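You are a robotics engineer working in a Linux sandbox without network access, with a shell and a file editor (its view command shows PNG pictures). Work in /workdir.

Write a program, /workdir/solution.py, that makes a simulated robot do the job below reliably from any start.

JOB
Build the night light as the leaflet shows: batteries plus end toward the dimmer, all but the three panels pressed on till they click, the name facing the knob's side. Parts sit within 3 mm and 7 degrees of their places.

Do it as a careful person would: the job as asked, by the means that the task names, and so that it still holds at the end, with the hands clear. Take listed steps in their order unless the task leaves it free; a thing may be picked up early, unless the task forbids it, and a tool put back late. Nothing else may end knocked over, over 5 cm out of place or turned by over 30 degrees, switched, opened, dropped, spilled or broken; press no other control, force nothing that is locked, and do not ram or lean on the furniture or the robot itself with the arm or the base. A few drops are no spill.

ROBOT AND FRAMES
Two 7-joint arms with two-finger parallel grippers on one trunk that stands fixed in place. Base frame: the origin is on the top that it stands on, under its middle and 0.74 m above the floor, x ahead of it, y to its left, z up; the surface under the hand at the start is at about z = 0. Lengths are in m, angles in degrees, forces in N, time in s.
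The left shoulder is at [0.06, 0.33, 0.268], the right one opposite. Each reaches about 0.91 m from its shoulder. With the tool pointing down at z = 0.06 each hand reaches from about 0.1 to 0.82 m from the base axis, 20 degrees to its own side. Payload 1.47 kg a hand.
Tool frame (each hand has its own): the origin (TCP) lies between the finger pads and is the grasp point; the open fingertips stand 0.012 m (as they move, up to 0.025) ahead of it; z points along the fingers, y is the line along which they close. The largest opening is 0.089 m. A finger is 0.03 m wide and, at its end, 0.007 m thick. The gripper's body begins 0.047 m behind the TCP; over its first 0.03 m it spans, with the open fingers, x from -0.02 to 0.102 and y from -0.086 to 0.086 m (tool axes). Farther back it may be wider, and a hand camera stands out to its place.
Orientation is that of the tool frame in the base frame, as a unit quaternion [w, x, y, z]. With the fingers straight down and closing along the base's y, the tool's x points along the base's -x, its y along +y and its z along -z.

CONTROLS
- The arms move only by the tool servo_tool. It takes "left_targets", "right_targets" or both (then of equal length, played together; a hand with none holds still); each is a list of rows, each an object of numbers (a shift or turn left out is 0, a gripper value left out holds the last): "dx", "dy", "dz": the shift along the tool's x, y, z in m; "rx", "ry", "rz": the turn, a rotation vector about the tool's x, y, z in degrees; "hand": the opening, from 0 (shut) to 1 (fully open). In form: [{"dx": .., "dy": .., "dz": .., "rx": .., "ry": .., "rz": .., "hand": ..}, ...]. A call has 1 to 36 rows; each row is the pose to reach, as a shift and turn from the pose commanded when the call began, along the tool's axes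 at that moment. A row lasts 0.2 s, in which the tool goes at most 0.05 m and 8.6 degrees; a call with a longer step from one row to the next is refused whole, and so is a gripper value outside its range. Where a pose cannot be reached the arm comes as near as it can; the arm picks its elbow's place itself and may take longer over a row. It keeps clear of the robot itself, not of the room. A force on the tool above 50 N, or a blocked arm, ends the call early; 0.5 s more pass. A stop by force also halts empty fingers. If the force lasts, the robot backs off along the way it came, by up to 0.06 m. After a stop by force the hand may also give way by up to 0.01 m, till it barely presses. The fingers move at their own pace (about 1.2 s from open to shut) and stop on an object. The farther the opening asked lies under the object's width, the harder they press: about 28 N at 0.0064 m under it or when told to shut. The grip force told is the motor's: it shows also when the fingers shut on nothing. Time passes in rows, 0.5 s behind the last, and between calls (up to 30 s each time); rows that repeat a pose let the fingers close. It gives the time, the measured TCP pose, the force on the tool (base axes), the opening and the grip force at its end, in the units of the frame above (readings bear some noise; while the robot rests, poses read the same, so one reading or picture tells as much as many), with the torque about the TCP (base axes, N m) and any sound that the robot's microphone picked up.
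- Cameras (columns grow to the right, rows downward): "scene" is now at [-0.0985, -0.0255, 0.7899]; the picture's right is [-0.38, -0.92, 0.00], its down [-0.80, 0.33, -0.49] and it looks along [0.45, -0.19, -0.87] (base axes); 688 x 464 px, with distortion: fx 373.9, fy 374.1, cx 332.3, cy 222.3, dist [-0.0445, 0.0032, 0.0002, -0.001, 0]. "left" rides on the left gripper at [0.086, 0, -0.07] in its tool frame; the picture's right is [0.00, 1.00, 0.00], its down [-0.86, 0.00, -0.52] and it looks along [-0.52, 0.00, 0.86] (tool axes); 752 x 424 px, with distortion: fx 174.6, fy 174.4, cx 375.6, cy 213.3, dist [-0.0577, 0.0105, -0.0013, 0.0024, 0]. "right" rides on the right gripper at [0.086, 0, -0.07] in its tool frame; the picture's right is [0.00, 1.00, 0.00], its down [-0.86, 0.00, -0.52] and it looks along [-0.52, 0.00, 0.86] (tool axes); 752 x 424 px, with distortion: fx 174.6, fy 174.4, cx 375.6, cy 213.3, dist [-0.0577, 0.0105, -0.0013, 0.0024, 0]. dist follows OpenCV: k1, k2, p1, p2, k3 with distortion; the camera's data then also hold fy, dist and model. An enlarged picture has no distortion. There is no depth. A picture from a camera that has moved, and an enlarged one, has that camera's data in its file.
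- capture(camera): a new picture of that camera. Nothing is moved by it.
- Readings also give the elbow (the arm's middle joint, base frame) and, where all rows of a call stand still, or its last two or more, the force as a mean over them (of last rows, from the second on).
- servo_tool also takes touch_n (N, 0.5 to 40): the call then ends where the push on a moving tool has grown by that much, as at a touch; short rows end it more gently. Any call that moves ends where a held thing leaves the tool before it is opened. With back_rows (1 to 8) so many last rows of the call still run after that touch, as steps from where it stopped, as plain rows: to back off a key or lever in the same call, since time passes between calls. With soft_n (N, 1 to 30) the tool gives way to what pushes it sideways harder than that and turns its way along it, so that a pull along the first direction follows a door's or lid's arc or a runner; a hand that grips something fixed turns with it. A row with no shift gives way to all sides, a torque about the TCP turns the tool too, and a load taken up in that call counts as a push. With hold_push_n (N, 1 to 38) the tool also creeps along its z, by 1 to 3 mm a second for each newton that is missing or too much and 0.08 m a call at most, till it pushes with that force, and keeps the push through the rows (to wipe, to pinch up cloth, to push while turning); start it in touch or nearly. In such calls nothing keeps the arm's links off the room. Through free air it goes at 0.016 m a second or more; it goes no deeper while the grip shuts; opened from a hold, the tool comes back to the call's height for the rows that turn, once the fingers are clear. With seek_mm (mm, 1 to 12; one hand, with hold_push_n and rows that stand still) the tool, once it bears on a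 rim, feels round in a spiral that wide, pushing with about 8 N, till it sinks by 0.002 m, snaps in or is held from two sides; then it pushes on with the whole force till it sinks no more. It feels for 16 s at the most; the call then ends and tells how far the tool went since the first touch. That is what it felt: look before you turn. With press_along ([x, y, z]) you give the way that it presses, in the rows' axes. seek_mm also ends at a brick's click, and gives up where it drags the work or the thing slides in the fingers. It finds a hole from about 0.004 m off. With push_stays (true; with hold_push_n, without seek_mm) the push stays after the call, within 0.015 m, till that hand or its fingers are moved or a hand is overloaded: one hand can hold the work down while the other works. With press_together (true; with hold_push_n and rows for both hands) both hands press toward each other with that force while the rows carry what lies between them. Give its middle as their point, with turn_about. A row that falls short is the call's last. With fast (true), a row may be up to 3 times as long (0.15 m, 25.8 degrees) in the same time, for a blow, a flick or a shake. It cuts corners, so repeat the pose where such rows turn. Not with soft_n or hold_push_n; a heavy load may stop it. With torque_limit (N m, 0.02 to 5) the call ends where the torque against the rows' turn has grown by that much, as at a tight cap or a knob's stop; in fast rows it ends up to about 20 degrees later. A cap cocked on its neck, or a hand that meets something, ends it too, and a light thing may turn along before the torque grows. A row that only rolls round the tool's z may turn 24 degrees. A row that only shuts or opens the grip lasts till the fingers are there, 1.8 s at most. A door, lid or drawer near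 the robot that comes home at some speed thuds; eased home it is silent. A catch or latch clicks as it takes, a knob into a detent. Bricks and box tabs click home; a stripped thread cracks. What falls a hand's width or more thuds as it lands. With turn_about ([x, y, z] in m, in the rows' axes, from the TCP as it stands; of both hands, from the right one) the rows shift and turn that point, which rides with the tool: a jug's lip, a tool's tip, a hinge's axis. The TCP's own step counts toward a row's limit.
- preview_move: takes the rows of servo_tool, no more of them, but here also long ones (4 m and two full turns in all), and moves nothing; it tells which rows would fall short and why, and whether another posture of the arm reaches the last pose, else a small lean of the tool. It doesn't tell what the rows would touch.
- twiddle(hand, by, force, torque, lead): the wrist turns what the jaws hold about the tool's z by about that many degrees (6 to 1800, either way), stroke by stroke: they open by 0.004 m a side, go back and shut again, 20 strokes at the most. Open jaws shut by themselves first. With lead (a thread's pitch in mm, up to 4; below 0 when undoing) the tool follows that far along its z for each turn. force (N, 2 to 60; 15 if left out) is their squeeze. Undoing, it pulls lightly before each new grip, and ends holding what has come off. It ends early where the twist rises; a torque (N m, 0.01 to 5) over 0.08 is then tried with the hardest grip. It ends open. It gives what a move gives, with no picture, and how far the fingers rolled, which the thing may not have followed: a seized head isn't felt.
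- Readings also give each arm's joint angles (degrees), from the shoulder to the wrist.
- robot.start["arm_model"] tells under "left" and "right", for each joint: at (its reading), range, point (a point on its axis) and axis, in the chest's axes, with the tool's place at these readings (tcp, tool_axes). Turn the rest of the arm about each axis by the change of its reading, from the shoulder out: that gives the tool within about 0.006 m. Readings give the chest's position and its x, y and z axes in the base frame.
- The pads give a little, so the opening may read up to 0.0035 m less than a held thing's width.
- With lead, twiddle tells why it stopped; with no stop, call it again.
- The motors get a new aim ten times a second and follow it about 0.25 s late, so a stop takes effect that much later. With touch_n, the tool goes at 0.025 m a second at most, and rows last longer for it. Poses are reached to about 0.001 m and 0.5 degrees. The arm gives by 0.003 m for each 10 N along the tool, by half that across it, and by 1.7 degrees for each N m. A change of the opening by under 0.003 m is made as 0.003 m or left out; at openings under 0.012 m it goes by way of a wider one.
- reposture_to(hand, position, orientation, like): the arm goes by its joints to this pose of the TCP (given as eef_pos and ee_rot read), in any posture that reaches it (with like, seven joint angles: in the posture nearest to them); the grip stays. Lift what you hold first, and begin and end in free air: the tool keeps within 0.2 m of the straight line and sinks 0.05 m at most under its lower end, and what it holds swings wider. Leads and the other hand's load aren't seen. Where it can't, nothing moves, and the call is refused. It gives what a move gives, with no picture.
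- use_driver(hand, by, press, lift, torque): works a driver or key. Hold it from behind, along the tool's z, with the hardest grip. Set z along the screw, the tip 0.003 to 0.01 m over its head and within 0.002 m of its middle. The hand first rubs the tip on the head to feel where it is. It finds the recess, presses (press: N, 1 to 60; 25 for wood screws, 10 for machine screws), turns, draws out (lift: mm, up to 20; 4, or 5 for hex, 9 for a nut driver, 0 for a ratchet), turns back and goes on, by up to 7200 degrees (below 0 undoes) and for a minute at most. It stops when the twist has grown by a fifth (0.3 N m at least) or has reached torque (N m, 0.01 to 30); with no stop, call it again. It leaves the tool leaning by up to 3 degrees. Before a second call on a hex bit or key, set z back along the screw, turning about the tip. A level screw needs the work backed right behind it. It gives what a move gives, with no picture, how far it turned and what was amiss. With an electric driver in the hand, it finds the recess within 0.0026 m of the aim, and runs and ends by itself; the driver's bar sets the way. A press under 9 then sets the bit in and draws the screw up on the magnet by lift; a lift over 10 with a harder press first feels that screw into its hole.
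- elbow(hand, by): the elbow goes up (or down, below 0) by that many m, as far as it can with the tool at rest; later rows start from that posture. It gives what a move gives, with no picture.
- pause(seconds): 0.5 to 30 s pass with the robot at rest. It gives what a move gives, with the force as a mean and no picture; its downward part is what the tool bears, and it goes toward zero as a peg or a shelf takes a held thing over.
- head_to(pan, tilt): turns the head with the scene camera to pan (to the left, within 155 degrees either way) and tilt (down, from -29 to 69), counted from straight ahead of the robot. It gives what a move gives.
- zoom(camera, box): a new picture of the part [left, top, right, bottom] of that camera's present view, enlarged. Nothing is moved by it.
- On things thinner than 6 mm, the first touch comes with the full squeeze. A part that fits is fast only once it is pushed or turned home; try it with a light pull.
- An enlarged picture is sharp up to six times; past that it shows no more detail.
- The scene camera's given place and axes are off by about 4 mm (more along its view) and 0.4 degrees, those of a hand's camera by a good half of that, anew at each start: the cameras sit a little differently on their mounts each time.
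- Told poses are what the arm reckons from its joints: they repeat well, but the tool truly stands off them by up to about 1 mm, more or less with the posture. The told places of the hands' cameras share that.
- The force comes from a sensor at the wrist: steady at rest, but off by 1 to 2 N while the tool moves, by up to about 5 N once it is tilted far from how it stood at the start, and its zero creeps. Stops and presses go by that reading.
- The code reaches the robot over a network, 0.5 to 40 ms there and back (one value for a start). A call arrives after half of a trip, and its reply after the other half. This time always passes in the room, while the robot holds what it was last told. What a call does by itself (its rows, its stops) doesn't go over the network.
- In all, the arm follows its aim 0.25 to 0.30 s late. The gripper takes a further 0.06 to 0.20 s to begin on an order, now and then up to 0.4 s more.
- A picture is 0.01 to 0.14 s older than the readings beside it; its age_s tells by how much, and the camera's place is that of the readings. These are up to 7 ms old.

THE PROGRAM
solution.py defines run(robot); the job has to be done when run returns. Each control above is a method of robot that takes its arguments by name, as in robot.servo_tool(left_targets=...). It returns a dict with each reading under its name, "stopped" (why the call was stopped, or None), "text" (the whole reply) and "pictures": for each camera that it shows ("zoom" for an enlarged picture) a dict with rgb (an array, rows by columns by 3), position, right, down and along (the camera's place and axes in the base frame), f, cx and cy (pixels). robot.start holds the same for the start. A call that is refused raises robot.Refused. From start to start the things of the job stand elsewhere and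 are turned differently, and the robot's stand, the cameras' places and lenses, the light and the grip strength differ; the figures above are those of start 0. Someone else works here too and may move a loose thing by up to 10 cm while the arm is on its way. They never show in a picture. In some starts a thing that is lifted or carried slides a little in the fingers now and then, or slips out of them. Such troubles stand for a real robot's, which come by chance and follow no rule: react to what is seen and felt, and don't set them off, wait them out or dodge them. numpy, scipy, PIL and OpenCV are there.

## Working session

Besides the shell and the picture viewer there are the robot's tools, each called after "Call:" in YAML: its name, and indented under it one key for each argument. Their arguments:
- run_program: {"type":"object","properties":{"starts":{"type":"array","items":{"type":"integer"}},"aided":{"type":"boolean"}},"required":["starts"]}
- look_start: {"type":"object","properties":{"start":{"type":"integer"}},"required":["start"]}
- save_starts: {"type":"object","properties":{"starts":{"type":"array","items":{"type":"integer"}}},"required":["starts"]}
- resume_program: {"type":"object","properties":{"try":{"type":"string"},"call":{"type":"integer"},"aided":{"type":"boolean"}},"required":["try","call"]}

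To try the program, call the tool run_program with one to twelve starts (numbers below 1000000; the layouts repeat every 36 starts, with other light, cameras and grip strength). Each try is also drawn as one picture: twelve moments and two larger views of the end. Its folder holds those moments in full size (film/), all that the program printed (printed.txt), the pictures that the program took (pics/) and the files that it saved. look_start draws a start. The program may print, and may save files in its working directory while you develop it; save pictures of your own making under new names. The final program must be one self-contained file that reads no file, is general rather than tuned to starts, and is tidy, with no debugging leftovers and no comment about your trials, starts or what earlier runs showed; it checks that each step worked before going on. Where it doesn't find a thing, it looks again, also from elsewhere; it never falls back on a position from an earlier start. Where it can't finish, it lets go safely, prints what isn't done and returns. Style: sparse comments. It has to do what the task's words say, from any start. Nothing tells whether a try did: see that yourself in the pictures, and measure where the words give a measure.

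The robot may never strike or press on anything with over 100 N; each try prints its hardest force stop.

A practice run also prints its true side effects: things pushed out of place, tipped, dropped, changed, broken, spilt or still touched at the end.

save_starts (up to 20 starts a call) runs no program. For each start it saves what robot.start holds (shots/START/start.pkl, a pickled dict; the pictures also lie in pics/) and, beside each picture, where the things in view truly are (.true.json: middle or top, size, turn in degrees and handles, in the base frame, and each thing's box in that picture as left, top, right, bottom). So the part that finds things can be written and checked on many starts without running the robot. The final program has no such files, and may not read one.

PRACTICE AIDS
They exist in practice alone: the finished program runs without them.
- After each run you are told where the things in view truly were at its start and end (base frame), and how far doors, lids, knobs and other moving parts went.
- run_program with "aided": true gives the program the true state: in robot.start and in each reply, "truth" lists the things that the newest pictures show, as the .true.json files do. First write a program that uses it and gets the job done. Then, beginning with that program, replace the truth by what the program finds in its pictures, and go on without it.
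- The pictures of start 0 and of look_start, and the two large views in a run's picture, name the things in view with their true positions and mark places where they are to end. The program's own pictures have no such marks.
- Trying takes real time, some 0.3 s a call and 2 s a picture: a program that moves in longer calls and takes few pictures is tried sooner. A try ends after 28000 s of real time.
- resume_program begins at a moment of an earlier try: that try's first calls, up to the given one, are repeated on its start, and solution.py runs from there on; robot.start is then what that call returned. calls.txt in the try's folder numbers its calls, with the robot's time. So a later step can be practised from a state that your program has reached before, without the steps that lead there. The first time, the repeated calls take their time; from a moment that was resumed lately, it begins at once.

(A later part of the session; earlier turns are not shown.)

```bash
cd /workdir; cat src/j_finder.py
```

```text
# ---------------------------------------------------------------- keeping track of the things

ALL_ROUND = range(0, 360, 5)
LOOSE = spread((8, 8, 8), (10, 10, 10))


def area_round(pose, reach):
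    return pose[0, 3] - reach, pose[0, 3] + reach, pose[1, 3] - reach, pose[1, 3] + reach


def levelled(pose, z):
    return flat(*pose[:2, 3], z, yaw_of(pose))


def settled(name, pose):
    """The pose without a round part's spin, and put on the table, board or stand if it is nearly there."""
    if name in CELLS:
        along, middle = pose[:3, 0], apply(pose, LYING[:3, 3])
        across = unit(np.cross(UP, along))
        pose = frame(middle, np.c_[along, across, np.cross(along, across)]) @ frame(-LYING[:3, 3])
    elif name == "knob" and lean_of(pose) > 20:
        across = unit(np.cross(UP, pose[:3, 2]))
        pose = frame(pose[:3, 3], np.c_[across, np.cross(pose[:3, 2], across), pose[:3, 2]])
    for rest in itertools.chain(STANDING[name], *RESTS[name]):
        height = middle_of(name, pose)[2] - middle_of(name, rest)[2]
        if pose[2, :3] @ rest[2, :3] > np.cos(np.radians(3)) and abs(height) < 2.5 * MM:
            return levelled(pose @ inv(rest), 0) @ rest
    return pose


def turned_round(name, pose):
    middle = np.mean([point for _, point, weight in MARKS[name] if weight > 0], 0)
    return pose @ flat(2 * middle[0], 0, 0, 180)


def colours_on(views, pose, points):
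    return np.vstack([view.colours_at(apply(pose, np.array(points) * MM)) for view in views])


def shows_print(views, pose):
    """Whether the side of the name panel that these views see bears the name."""
    blue = colours_on(views, pose @ UPRIGHT, on_face(itertools.product(range(-26, 27), range(24, 56))))[:, 2]
    return len(blue) < 300 or np.percentile(blue, 8) < 0.72 * np.percentile(blue, 75)


def plus_sign(views, pose):
    """How red the reddest spots are where a battery in this pose has its plus signs."""
    points = [(x, y, 7 + z) for x in np.arange(12, 23.1, 0.5) for y, z in circle(0, 0, 7, 25, 10, 160)]
    votes = []
    for group in [views] if views[0].rough else [[view] for view in views]:
        red, green, blue = colours_on(group, pose, points).T
        redness = np.minimum(red - green, red - 2 * green + blue) / (red + green + blue + 30)
        votes.append(np.percentile(redness, 93) if len(redness) > 100 else 0.05)
    return np.median(votes)


def knob_guesses(views, area, rests):
    """Rough poses of the knob, from dark patches that are about as wide as it."""
    for rest in rests:
        band = apply(rest, 0.004 * UP)
        spots = [(abs(width - 0.022), spot) for kind in ("black", "jet")
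                 for width, _, spot in blots(views, kind, area, band[2] + MM) if 0.012 < width < 0.045]
        spots = [spot for _, spot in sorted(spots, key=lambda option: option[0])]
        spots = [spot for i, spot in enumerate(spots) if all(gap_between(spot, known)[0] > 0.004 for known in spots[:i])]
        for spot, yaw in itertools.product(*((spots[:10], range(0, 360, 30)) if lean_of(rest) > 20 else (spots[:20], [0]))):
            yield spot @ flat(0, 0, 0, yaw) @ frame(band * (-1, -1, 0)) @ rest


def guesses(views, name, area, rests, yaws):
    """Rough poses of a thing that lies in area in one of those ways."""
    if name == "knob":
        return list(knob_guesses(views, area, rests))
    found = [option for rest in rests for option in candidates(views, name, area, rest, yaws)]
    return [pose for merit, pose in sorted(found, key=lambda option: -option[0])[:4 * len(rests[:4])] if merit > 0.25]


def right_way(views, name, pose, others):
    """Of the poses in which a long part fills the same space, the one in which its slots, lights or holes show."""
    middle, (body, *details) = BULK[name][0][0], SOLIDS[name]
    turns = [("x", 90), ("x", -90)] if name == "strip" else [("y", 180), ("z", 180)]
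    alike = [pose @ middle @ frame(rotation=turn(*spin)) @ inv(middle) for spin in [("x", 0), ("x", 180), *turns]]
    fits = [fit_pose(views, [body.moved(np.eye(4), edges=False), *details], guess, spread((3, 1, 1), (3, 0.5, 0.5)),
                     (6, 4, 2, 1.2), others) for guess in alike]
    log('   right way', [(f.count, f.total) for f in fits], level=2)
    merits = [fit.count - (0.55 if name == "cover" else 0.3) * fit.total for fit in fits]
    return alike[np.argmax(merits)] if name == "cover" or max(merits) > 0 else None


class Finder:
    """Notes in the room where things are. Those in missing have to be looked for; those in upset may lie any way.
    A panel can lean in its slot; those in upright were seen not to."""
    GOOD = 0.68

    def __init__(self, eyes):
        self.eyes, self.body, self.room = eyes, eyes.body, eyes.room
        self.missing, self.upset, self.upright, self.mistakes = set(), set(), set(), []

    def lose(self, name):
        self.missing.add(name)
        if name not in self.room.built:
            self.upset.add(name)

    def doubt(self, name, pose, reach=0.013):
        """How often the thing was looked for there in vain."""
        return sum(thing == name and gap_between(pose, place)[0] < reach for thing, place in self.mistakes)

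    def hide(self, views, names):
        for view, name in itertools.product(views, names):
            view.hide_solids(SOLIDS[name], self.room.poses[name])

    def riders(self, name):
        return self.room.riders(name) if name == self.room.anchor else []

    def around(self, pose, without):
        """The solids and poses of the other things nearby, held or not."""
        poses = dict(self.room.poses)
        poses.update({load[0]: self.body.tool[hand] @ load[1] for hand, load in self.room.load.items() if load})
        return [(SOLIDS[name], at) for name, at in poses.items()
                if name not in without and np.linalg.norm(at[:3, 3] - pose[:3, 3]) < 0.3]

    def fit(self, views, name, guess, freedom, reaches):
        solids = PLAIN[name] if name in PLAIN and (name in self.upset or guess[2, 2] < 0.8) else SOLIDS[name]
        solids = solids + [solid.moved(inv(SEATS[name]) @ SEATS[rider], edges=rider == "strip" and rider in self.room.done)
                           for rider in self.riders(name) for solid in SOLIDS[rider]]
        others = self.around(guess, [name, *self.riders(name)])
        fit = fit_pose(views, solids, guess, freedom, reaches, others)
        if len(views) == 1 or views[0].rough or fit.score < 0.25:
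            return fit
        # Views from several places disagree a little, so each is judged by itself.
        fits = [fit_pose([view], solids, fit.pose, spread((0.4, 0.4, 0.4), (0.2, 0.2, 0.2)), (2.5, 1), others) for view in views]
        return Fit(fit.pose, sum(one.count for one in fits), sum(one.total for one in fits))

    def recognise(self, views, name, starts):
        """The pose near one of starts in which the thing best fits these views, or None."""
        rough, options = views[0].rough, []
        taken = [pose for rest, pose in self.room.poses.items() if rest != name and SOLIDS[rest] is SOLIDS[name]]
        least = self.GOOD - (0.15 if rough else 0.06) * (name in self.upset)
        # A thing's size tells how far off it is, which makes up for a camera that sits too high or too low.
        height = 4 * (BULK[name][0][1][0] > 0.04) if rough else 1.2 * (name != "knob")
        level = spread((6, 6, height + 0.05), (0.1, 0.1, 8))
        for start in starts:
            firm = name in self.room.built or stands(name, start)
            fit = self.fit(views, name, start, level if firm else LOOSE, (8, 5, 3, 1.5, 1))
            firm &= rough or len(views) == 1 or abs(fit.pose[2, 3] - start[2, 3]) < 4 * MM
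            if name in self.room.built and not firm:
                continue
            pose = levelled(fit.pose, start[2, 3]) if firm else settled(name, fit.pose)
            if name in CELLS and plus_sign(views, pose) < plus_sign(views, turned_round(name, pose)):
                continue
            sunk = lowest(SOLIDS[name], pose) < (-0.015 if rough else -0.006)
            sunk |= name in CELLS and pose[2, 3] < MM and self.room.lies_over(pose, "board")
            doubt = rough * self.doubt(name, pose)
            if (fit.score > least and fit.count >= 12 and not sunk and doubt < 2
                    and all(gap_between(pose, place)[0] > 0.013 for place in taken)):
                options.append((fit.score * fit.count ** 0.1 + 0.05 * firm - 0.4 * doubt, pose))
        log('   recognise', name, len(starts), sorted({f'{o[0]:.2f}/z{o[1][2, 3] * 1e3:.0f}/t{lean_of(o[1]):.0f}' for o in options})[::-1][:5], level=2)
        return self.facing(views, name, best_of(options)[1]) if options else None

    def facing(self, views, name, pose):
        """The pose put the right way round. A panel has its front toward -y; only the name tells its sides apart."""
        if name in PLAIN and name in self.upset:
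            pose = right_way(views, name, pose, self.around(pose, [name]))
            return None if pose is None else settled(name, pose)
        if name not in PANELS:
            return pose
        sights = [unit(apply(inv(pose), view.eye) - 0.04 * UP)[1] for view in views]
        sight = max(sights, key=abs)
        known = name in self.room.poses and name not in self.upset
        agreement = self.room.poses[name][:3, 1] @ pose[:3, 1] if known else 0.0
        if abs(agreement) > 0.8 and (name != "name" or abs(sight) < 0.45):
            right = agreement > 0
        else:
            squarest = [view for view, side in zip(views, sights) if side == sight]
            right = (sight < 0) == (name != "name" or shows_print(squarest, pose))
        return pose if right else pose @ flat(0, 0, 0, 180)

    def find(self, views, name, area, yaws=ALL_ROUND, also=()):
        rests = STANDING[name]
        if name in self.room.built and name in self.room.poses:
            rests, yaws = [frame(SEATS[name][2, 3] * UP)], yaw_of(self.room.poses[name]) + np.arange(-40, 41, 4)
        elif name in self.upset:
            rests, yaws, also = rests + FALLEN[name], ALL_ROUND, [*also, self.room.seat(name)]
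        starts = [start for start in guesses(views, name, area, rests, yaws) if lowest(SOLIDS[name], start) < 0.009
                  or any(self.room.lies_over(start, thing) for thing in ("base", "stand", "board"))]
        if name in PLAIN and name not in self.room.built:
            # A long part also fits fairly well some way along its length, the strip by a whole number of lights.
            starts += [start @ flat(14 * n * MM, 0) for start in starts[:1] for n in range(-5, 6) if n]
        if name in CELLS or name == "base" and name not in self.room.poses or name == "cover" and name not in self.room.built:
            starts += [turned_round(name, start) for start in starts]
        return self.recognise(views, name, [*starts, *also])

    def glimpse(self, views, name):
        """The place where a large part's colour shows most, the nearer to where it was the better, or None."""
        last, options = self.room.poses.get(name, flat(0.3, 0)), []
        for view in views:
            view.likeness[colour_of(name)] *= cv2.erode(view.clear, np.ones((13, 13)))
        for width, size, spot in blots(views, colour_of(name), WORK_AREA, 0.01):
            size *= 0.4 ** self.doubt(name, spot, 0.07)
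            if size > 0.007 and width < 3 * BULK[name][0][1].max() and not self.room.is_cornered(spot):
                options.append((size / (1 + (gap_between(last, spot)[0] / 0.3) ** 2), spot))
        return best_of(options)[1] if options else None

    def take_stock(self, views):
        """Notes those of the missing things that these views show."""
        self.hide(views, ["leaflet"])
        for name in [name for name in THINGS if name in self.missing]:
            if name == "knob" and name not in self.upset or name in PLAIN and name in self.upset:
                self.hide(views, set(self.room.poses) - self.missing)
            if name in PANELS and "stand" not in self.room.poses:
                self.upset.add(name)
            if name in self.upset and name not in ROUND:
                pose = self.glimpse(views, name)
            elif name in PANELS:
                stand = self.room.poses["stand"]
                pose = self.find(views, name, area_round(stand, 0.14), [yaw_of(stand)])
            else:
                pose = self.find(views, name, WORK_AREA)
            if pose is not None:
                self.room.note(name, pose)
                self.missing.remove(name)
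                report('stock', self, name)
            elif name in PANELS:
                self.upset.add(name)

    def make_out(self, views, name):
        """Notes how an upset part lies, from views of it from several sides."""
        last = self.room.poses[name]
        self.hide(views, ["leaflet"])
        if name in ROUND:
            pose = self.find(views, name, area_round(last, 0.14), also=[last])
        else:
            starts = tumbled(views, name, middle_of(name, last), self.room.random)
            level = [levelled(frame(middle_of(name, start), start[:3, :3]), 0) @ flat(0, aside * MM)
                     for start in starts if name == "strip" and abs(start[2, 0]) < 0.15 for aside in (0, -9, 9)]
            pose = self.recognise(views, name, starts + level[:15])
        if pose is None:
            self.miss(name)
        self.room.poses[name], anchor = pose, self.room.anchor
        if anchor not in self.missing and not self.room.is_covered() and gap_between(pose, self.room.poses[anchor])[0] < 0.13:
            shifts = itertools.product((0, 0.01, -0.01, 0.02, -0.02), (0, 0.01, -0.01))
            beside = self.recognise(views, anchor, [self.room.poses[anchor] @ flat(*shift) for shift in shifts])
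            self.room.note(anchor, self.room.poses[anchor] if beside is None else beside)
        if np.linalg.norm((middle_of(name, pose) - middle_of(name, last))[:2]) < 0.07:
            self.upset.remove(name)
        report('made', self, name)

    def miss(self, name):
        self.mistakes.append((name, self.room.poses[name]))
        self.lose(name)
        raise Trouble(f"the {name} is not where it seemed to be")

    def spot(self, hand, name):
        """Finds the thing under the hand, and returns the view. If it has moved far, notes where to and raises."""
        last = self.room.poses[name]
        if name not in self.room.built and not stands(name, last):
            view = self.eyes.zoom_on(hand, corners_of(name, last, 0.012))
            fit = self.fit([view], name, last, LOOSE / 4, (5, 3, 1.5, 1))
            if fit.score < 0.5 and fit.total > 12:
                self.upset.add(name)
                raise Trouble(f"the {name} lies differently")
            return view
        for reach, yaws in ((0.025, yaw_of(last) + np.arange(-8, 9, 4)), (0.13, ALL_ROUND)):
            view = self.eyes.zoom_on(hand, corners_of(name, last, np.array([reach, reach, 0.005])))
            pose = self.find([view], name, area_round(last, reach), yaws, [last])
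            if pose is not None:
                if name in ("strip", "knob"):
                    pose = min(twins(name, pose), key=lambda twin: gap_between(twin, last)[1])
                self.room.note(name, pose)
                report('spot', self, name)
                shift, spin = gap_between(last, pose)
                if shift > 0.025 or spin > 10 + 10 * (name == "knob"):
                    self.mistakes.append((name, last))
                    raise Trouble(f"the {name} lies differently")
                return view
        return self.miss(name)

    def measure(self, views, name, freedom, reaches=(4, 2.5, 1.5, 0.8)):
        fit = self.fit(views, name, self.room.poses[name], freedom, reaches)
        log('   measure', name, round(fit.score, 2), fit.count, untwist(inv(self.room.poses[name]) @ fit.pose) * [1e3, 1e3, 1e3, 57.3, 57.3, 57.3])
        if fit.score < self.GOOD - 0.08 or fit.count < 12:
            if name not in self.room.built and not stands(name, self.room.poses[name]):
                self.upset.add(name)
            raise Trouble(f"the {name} is not seen well from near")
        return fit.pose

    def measure_anchor(self, view, mm, degrees):
        """The base's shadow would mislead about its height, so that is taken as known."""
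        anchor = self.room.anchor
        pose = self.measure([view], anchor, spread((mm, mm, 0.15 if anchor == "base" else 0.7), (0.2, 0.2, degrees)))
        self.room.note(anchor, levelled(pose, SEATS[anchor][2, 3]))

    def measure_lying(self, views, name):
        """Notes where a loose thing lies from two views, which also tell if it lies at another height."""
        upright = stands(name, self.room.poses[name])
        if name != "knob" or not upright:
            freedom = spread((4, 4, 4), (0.3, 0.3, 3)) if upright else LOOSE / 2
            self.room.note(name, settled(name, self.measure(views, name, freedom, (6, 4, 2, 1))))
        if stands(name, self.room.poses[name]):
            height, spin = (0.1, 0.01) if name == "knob" else (1.5, 3)
            pose = self.measure(views, name, spread((3, 3, height), (0.3, 0.3, spin)), (4, 2, 1))
            self.room.note(name, levelled(pose, self.room.poses[name][2, 3]))

    def measure_load(self, hand, view=None):
        """Finds how the part lies between the fingers, and whether it has slid."""
        (name, load), tool = self.room.load[hand], self.body.tool[hand]
        view = view or self.eyes.zoom_on(hand, corners_of(name, tool @ load, 0.01))
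        pivot = tool if name in GAUGED else tool @ load @ BULK[name][0][0]
        solids = [solid.moved(inv(pivot) @ tool @ load, solid.kind != KIND["hole"]) for solid in SOLIDS[name]]
        others = self.around(tool, [name])
        # Too little shows of a panel or the knob to tell how they have slid; that is felt instead.
        along = 0.05 if name in GAUGED else 1.2
        fit = fit_pose([view], solids, pivot, spread((along, 0.25, 0.15), (0.4, along, 0.4)), (3, 1.5, 0.8), others)
        if name not in GAUGED:
            slides = [fit_pose([view], solids, raised(pivot, -drop * MM), spread((0.4, 0.25, 3), (0.3, tilt, 0.3)),
                               (4, 2.5, 1.5, 0.8), others) for drop, tilt in ((0, 1.5), (4, 1.5), (7, 3), (11, 3))]
            slid = max(slides, key=lambda slid: slid.count * slid.score)
            # One picture hardly tells a slide from a shift, but parts slide straight down.
            sunk = pivot[2, 3] - slid.pose[2, 3] > (2.9 if name == "cover" else 1.4) * MM
            if sunk and slid.score > max(fit.score - 0.08, 0.6):
                fit = slid
        if name in PLAIN and fit.score < 0.85:
            # A long part may also have swung round between the pads.
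            swings = [fit_pose([view], solids, tool @ frame(rotation=turn("y", degrees)) @ inv(tool) @ pivot,
                               spread((3, 0.25, 3), (0.3, 4, 0.3)), (6, 4, 2.5, 1.5, 0.8), others)
                      for degrees in range(-21, 22, 7) if degrees]
            swung = max(swings, key=lambda swung: swung.count * swung.score)
            log('   swung', f'{fit.score:.2f}/{fit.count} {swung.score:.2f}/{swung.count} {untwist(inv(pivot) @ swung.pose) * [1e3, 1e3, 1e3, 57.3, 57.3, 57.3]}')
            if swung.count * swung.score > 1.4 * fit.count * fit.score and swung.score > 0.7:
                fit = swung
        log('   load', name, f'{fit.score:.2f}/{fit.count} {untwist(inv(pivot) @ fit.pose) * [1e3, 1e3, 1e3, 57.3, 57.3, 57.3]}')
        if fit.score > 0.5 and fit.count >= 8:
            self.room.load[hand] = name, inv(tool) @ fit.pose @ inv(pivot) @ tool @ load
        report('load', self, name, hand)

    def confirm(self, hand, names):
        """Sees that those parts are in their seats."""
        self.spot(hand, self.room.anchor)
        for name in [name for name in names if name != self.room.anchor]:
            guess = raised(self.room.seat(name), 0.0 if name in PANELS else 0.6 * HANDLING[name].rests * MM)
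            view = self.eyes.zoom_on(hand, corners_of(name, guess, 0.008))
            fit = self.fit([view], name, guess, spread((2, 2, 1.5), (2, 2, 2)), (4, 2.5, 1.5, 0.8))
            shift, spin = gap_between(guess, self.facing([view], name, fit.pose) if name == "name" else fit.pose)
            log('   confirm', name, round(fit.score, 2), fit.count, round(shift * 1e3, 1), round(spin, 1))
            if name in self.room.done and fit.total < 40:
                continue
            self.upright.discard(name)
            if fit.score < 0.5 or shift > (4 if name in PANELS else 5) * MM or spin > 6.5:
                self.take_back(name)
                raise Trouble(f"the {name} is not in its seat")
            if fit.total >= 40 and abs(fit.pose[2, 1]) < np.sin(np.radians(1.8)):
                self.upright.add(name)

    def take_back(self, name):
        for parts in (self.room.built, self.room.done):
            parts[:] = [part for part in parts if part != name]
        self.upset.add(name)
```

```bash
cd /workdir; cat src/g_search.py; cat src/h_eyes.py
```

```text
# ---------------------------------------------------------------- finding things in pictures

def marks(kind, inside, outside, place=np.eye(4)):
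    """Points in mm that should, and that should not, look like kind; each set weighs one in all."""
    return [(kind, point, sign / len(points)) for points, sign in ((inside, 1), (outside, -1))
            for point in apply(place, np.reshape(points, (-1, 3)) * MM)]


def patch(kind, length, width, z, x=0.0, y=0.0, rim=7.0):
    along = x + np.linspace(-1, 1, int(length / 25) + 3) * (length / 2 - 4)
    across = y + np.linspace(-1, 1, int(width / 20) + 1 + (width > 20)) * (width / 2 - 4) * (width > 20)
    outside = [(a, y + side * (width / 2 + rim), z) for a in along for side in (-1, 1)]
    outside += [(x + side * (length / 2 + rim), b, z) for b in across for side in (-1, 1)] * 2
    return marks(kind, [(a, b, z) for a in along for b in across], outside)


def on_face(points):
    return [(u, v, 0) for u, v in points]


def leaflet_marks():
    blank = on_face([(-150, 235), (-150, 160), (-50, 160), (50, 160), (150, 155), (145, 110), (145, 30), (50, 22),
                     (-185, 105), (-115, 95), (90, 115), (50, 240), (140, 245)])
    wood = on_face([(120, 215), (145, 210), (170, 203), (115, 68), (140, 66), (165, 66), (20, 68), (45, 62),
                    (70, 54), (-180, 45), (-150, 28), (-125, 40)])
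    black = on_face([(-180, 201), (-165, 198), (-150, 194), (-138, 189), (-120, 186)])
    sky = on_face([(-48, 94), (-55, 80), (53, 102), (53, 85)])
    found = marks("wood", wood, blank, SHEET) * 2 + marks("black", black, blank, SHEET) + marks("sky", sky, blank, SHEET)
    return [(kind, point, weight / 4) for kind, point, weight in found]


def panel_marks(kind, height, radius):
    inside = [(0, 20), (0, 34), *circle(0, height, 0.45 * radius, 5, 90)]
    outside = [(-radius - 6, 20), (radius + 6, 20), *circle(0, height, radius + 7, 5, -20, 220)]
    return marks(kind, on_face(inside), on_face(outside), UPRIGHT)


MARKS = {
    "base": patch("black", 196, 58, 8), "cover": patch("wood", 196, 58, 34, rim=12),
    "stand": patch("wood", 260, 50, 14, rim=10), "board": patch("wood", 90, 100, 6),
    **dict.fromkeys(CELLS, patch("cell", 34.6, 14, 8, x=-7.1, rim=5)),
    "strip": marks("led", [(14 * i, 0, 13.6) for i in range(-5, 6)],
                   [(14 * i, y, 13.6) for i, y in ((-6, 0), (6, 0), *itertools.product((-4, 0, 4), (-1, 1)))
                    for y in [12 * y]]),
    "star": panel_marks("pink", 56, 22), "moon": panel_marks("yellow", 59, 23), "name": panel_marks("sky", 74, 36),
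    "leaflet": leaflet_marks(),
}


def candidates(views, name, area, rest=np.eye(4), yaws=range(0, 360, 5), count=4):
    """The likeliest poses, with their merits, of a thing that rests somewhere in area (x0, x1, y0, y1)."""
    step = 0.004 if name == "leaflet" else 0.002
    probes = [(kind, apply(rest, point), weight) for kind, point, weight in MARKS[name]]
    pad = int(max(np.hypot(*point[:2]) for _, point, _ in probes) / step) + 2
    xs, ys = np.arange(area[0], area[1], step), np.arange(area[2], area[3], step)
    grid = np.stack(np.meshgrid(np.arange(-pad, len(xs) + pad) * step + xs[0],
                                np.arange(-pad, len(ys) + pad) * step + ys[0], [0.0], indexing="ij"), -1)[:, :, 0]

    @functools.cache
    def level(kind, z):
        total, seen = 0.0, 1e-6
        for view in views:
            pixels = view.pixels(grid + z * UP)
            clear = view.sample(pixels, view.clear)
            total, seen = total + clear * view.sample(pixels, view.likeness[kind]), seen + clear
        return cv2.dilate(total / seen, None, iterations=int(kind == "led"))

    best, best_yaw = np.full((len(xs), len(ys)), -1.0), np.zeros((len(xs), len(ys)))
    for yaw in yaws:
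        merit, spin = np.zeros(best.shape, np.float32), turn("z", yaw)
        for kind, point, weight in probes:
            i, j = pad + np.round((spin @ point)[:2] / step).astype(int)
            merit += np.float32(weight) * level(kind, round(point[2] / step) * step)[i:i + len(xs), j:j + len(ys)]
        merit = cv2.GaussianBlur(merit, (0, 0), 1.0)
        best_yaw[merit > best] = yaw
        best = np.maximum(best, merit)
    found = []
    for _ in range(count):
        i, j = np.unravel_index(best.argmax(), best.shape)
        found.append((best[i, j], flat(xs[i], ys[j], 0, best_yaw[i, j]) @ rest))
        best[max(i - 10, 0):i + 11, max(j - 10, 0):j + 11] = -1
    return found


def colour_of(name):
    return KINDS[PLAIN.get(name, SOLIDS[name])[0].kind]


def tumbled(views, name, point, random, count=80):
    """Likely poses of a part that lies any way near point, by how its shape covers its colour in all views."""
    solids, (middle, half) = PLAIN.get(name, SOLIDS[name]), BULK[name][0]
    maps = [view.likeness[colour_of(name)] * view.clear for view in views]

    def colour(points):
        return np.mean([view.sample(view.pixels(points), image) for view, image in zip(views, maps)], 0)

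    near = random.uniform(-1, 1, (9000, 3)) * (half + 0.014) * (1, name in PLAIN, 1)
    out = np.min([np.max(apply(middle, near) @ solid.normals.T - solid.offsets, 1) for solid in solids], 0)
    rim = 0.007 if name == "strip" else 0.003
    probes = np.vstack([near[(out < 0) & (out > -0.004 if name in PLAIN else True)][:70],
                        near[(out > rim) & (out < rim + 0.005)][:70]])
    cloud = random.uniform(np.r_[point[:2] - 0.14, 0], np.r_[point[:2] + 0.14, 0.11], (300, 400, 3))
    weights = np.float64(colour(cloud)).ravel() ** 8 + 1e-9
    places = random.choice(cloud.reshape(-1, 3), (20000, 1), p=weights / weights.sum())
    spins = Rotation.random(20000, random).as_matrix()[:, None]
    for scale in (1.4, 1, 1, 0.7, 0.7, 0.5, 0.5, 0.4, 0.3, 0.2, 0.15, 0.1, 0.1):
        points = probes @ np.swapaxes(spins, 2, 3) + places[:, :, None]
        inside, outside = np.moveaxis(colour(points.reshape(-1, 140, 3)).reshape(*places.shape[:2], 2, -1).mean(-1), -1, 0)
        merits = inside - (0.5 if name == "cover" else 1) * outside - 10 * np.maximum(-points[:, :, :70, 2].min(-1), 0)
        rows = np.argsort(-merits.max(1))[:count]
        best = rows, merits[rows].argmax(1)
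        sway = np.r_[np.full(3, 0.005), 0.009 / np.maximum(np.hypot(np.roll(half, 1), np.roll(half, 2)), 0.03)]
        steps = random.normal(size=(count, 30, 6)) * sway * scale * (np.arange(30) > 0)[:, None]
        spins = spins[best][:, None] @ Rotation.from_rotvec(steps[..., 3:].reshape(-1, 3)).as_matrix().reshape(count, -1, 3, 3)
        places = places[best][:, None] + steps[..., :3]
    corners, poses = np.vstack([solid.corners for solid in solids]), []
    for pose in (frame(place, spin) @ inv(middle) for place, spin in zip(places[:, 0], spins[:, 0])):
        if all(cdist(apply(pose, corners), apply(known, corners)).min(1).max() > 0.006 for known in poses):
            poses.append(pose)
    return poses[:16]


def blots(views, kind, area, height):
    """The width, the root of the area and the place of each patch of that colour in area, if it is at that height."""
    for view in views:
        _, _, boxes, middles = cv2.connectedComponentsWithStats(np.uint8(view.likeness[kind] > 0.5))
        rays = view.rays(middles)
        reaches = (view.eye[2] - height) / np.maximum(-rays[:, 2], 0.01)
        points = view.eye + reaches[:, None] * rays + 0.005 * rays * (1, 1, 0)
        sizes = np.c_[boxes[:, 2:4].max(1), np.sqrt(boxes[:, 4])] * (reaches * (rays @ view.pose[:3, 2]) / view.focal)[:, None]
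        for (x, y, _), (width, size), shown in list(zip(points, sizes, view.shows(middles)))[1:]:
            if shown and area[0] < x < area[1] and area[2] < y < area[3]:
                yield width, size, flat(x, y)


def find_table(views, step=0.005, reach=1.4):
    """The pose of the table top's middle, from where its four edges show. Its x points to the back wall."""
    offsets = np.arange(-reach, reach, step)
    grid = np.stack(np.meshgrid(offsets, offsets, [0.0], indexing="ij"), -1)[:, :, 0]
    slopes, seen = 0.0, 0.3
    for view in views:
        pixels = view.pixels(grid)
        light = cv2.GaussianBlur(np.log(view.sample(pixels, view.smooth).sum(-1) + 60), (0, 0), 1.0)
        clear = cv2.erode(np.float32(view.shows(pixels)), np.ones((7, 7)))[..., None]
        slope = np.stack(np.gradient(light), -1)
        slopes, seen = slopes + clear * slope / (np.linalg.norm(slope, axis=-1, keepdims=True) + 0.02), seen + clear
    slopes, (deep, wide) = np.float32(slopes / seen), np.round(TABLE_SIZE / 2 / step).astype(int)
    options = []
    for yaw in np.arange(-60, 60.1, 1.0):
        spin = turn("z", yaw)
        rows, columns = np.moveaxis(np.float32((grid @ spin.T + reach)[..., :2] / step), -1, 0)
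        ahead, left = np.moveaxis(cv2.remap(slopes, columns, rows, cv2.INTER_LINEAR) @ spin[:2, :2], -1, 0)
        ahead, left = cv2.blur(ahead, (2 * wide + 1, 1)), cv2.blur(left, (1, 2 * deep + 1))
        merit = np.roll(ahead, deep, 0) - np.roll(ahead, -deep, 0) + np.roll(left, wide, 1) - np.roll(left, -wide, 1)
        merit[np.any(np.abs(grid[..., :2]) > TABLE_SIZE / 2, -1)] = -1
        options.append((merit.max(), frame(spin @ grid.reshape(-1, 3)[merit.argmax()], spin)))
    return max(options, key=lambda option: option[0])[1]


WORK_AREA = (-0.08, 0.64, -0.7, 0.64)


class Eyes:
    """Takes pictures as views, with the robot itself masked out."""

    def __init__(self, body):
        self.body, self.room = body, body.room
        self.lens = body.robot.start["pictures"]
        self.head = camera_pose(self.lens["scene"])
        self.mount = {hand: inv(body.tool[hand]) @ camera_pose(self.lens[hand]) for hand in HANDS}
        self.calibrated = set()

    def pose(self, camera):
        return self.body.tool[camera] @ self.mount[camera] if camera in HANDS else self.head

    def sight(self, hand, tool, points):
        """The share of those points that the hand's camera would see past the hand and its load."""
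        camera, load = tool @ self.mount[hand], self.room.load[hand]
        groups = [(hand_solids(self.room.opening[hand]), tool), *([(SOLIDS[load[0]][:1], tool @ load[1])] if load else [])]
        local = apply(inv(camera), points)
        framed = np.all(np.abs(local[:, :2]) < local[:, 2:] * (1.7, 1.1), 1)
        return np.mean(framed & np.isinf(first_hit(camera[:3, 3], unit(points - camera[:3, 3]), groups)[1]))

    def view(self, camera, picture, fingers=False):
        rgb, focal, centre = picture["rgb"], picture["f"], (picture["cx"], picture["cy"])
        if "dist" in picture:
            lens = np.array([[focal, 0, centre[0]], [0, focal, centre[1]], [0, 0, 1]])
            rgb = cv2.undistort(rgb, lens, np.asarray(picture["dist"], float))
        view = View(rgb.astype(np.float32), self.pose(camera), focal, centre)
        view.rough = camera not in HANDS
        view.clear *= cv2.erode(np.uint8(cv2.blur(rgb.max(2), (3, 3)) > 0), np.ones((7, 7)))
        balls = [MAST_BALLS[:-2]]
        for hand in HANDS:
            standing = self.room.standing(hand, load=False)
            balls.append(standing[:np.sum(self.room.arms[hand].ball_link < 5)] if hand == camera else standing)
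        if not fingers:
            view.hide_balls(np.vstack(balls))
        if camera in HANDS and not fingers:
            view.hide_solids(hand_solids(self.room.opening[camera]), self.body.tool[camera])
        return view

    def zoom_on(self, camera, points, fingers=False):
        lens = self.lens[camera]
        local = apply(inv(self.pose(camera)), points)
        xy = np.clip(local[:, :2] / np.maximum(local[:, 2:], 1e-3), -2, 2)
        squares, (k1, k2) = dots(xy, xy)[:, None], lens["dist"][:2]
        pixels = xy * (1 + k1 * squares + k2 * squares ** 2) * lens["f"] + (lens["cx"], lens["cy"])
        size = np.array(lens["rgb"].shape[1::-1])
        low, high = np.clip([pixels.min(0), pixels.max(0)], 0, size)
        half = np.maximum((high - low) / 2, size / 12)
        middle = np.clip((low + high) / 2, half, size - half)
        box = np.round([*(middle - half), *(middle + half)]).astype(int).tolist()
        return self.view(camera, self.body.picture("zoom", camera=camera, box=box)["zoom"], fingers)

    def overview(self):
        """The work area through the scene camera, in six enlarged parts."""
        self.body.call("head_to", pan=0, tilt=66)
        self.head = camera_pose(self.body.picture("capture", camera="scene")["scene"])
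        xs, ys = np.linspace(*WORK_AREA[:2], 3), np.linspace(*WORK_AREA[2:], 4)
        return [self.zoom_on("scene", list(itertools.product(xs[i:i + 2], ys[j:j + 2], (0.0, 0.06))))
                for i in range(2) for j in range(3)]

    def calibrate(self, hand):
        """Finds how the hand's camera sits from how it sees the open fingers."""
        opening, tool = self.room.opening[hand], self.body.tool[hand]
        solids = finger_solids(opening)
        reach = opening / 2 + 0.022
        view = self.zoom_on(hand, apply(tool, list(itertools.product((-0.022, 0.022), (-reach, reach), (-0.02, 0.02)))), True)
        fit = fit_pose([view], solids, tool, spread((3, 3, 3), (0.25, 0.25, 0.25)), (6, 4, 2, 1, 0.6))
        if fit.score > 0.6:
            self.mount[hand] = inv(fit.pose) @ view.pose
            self.calibrated.add(hand)
```

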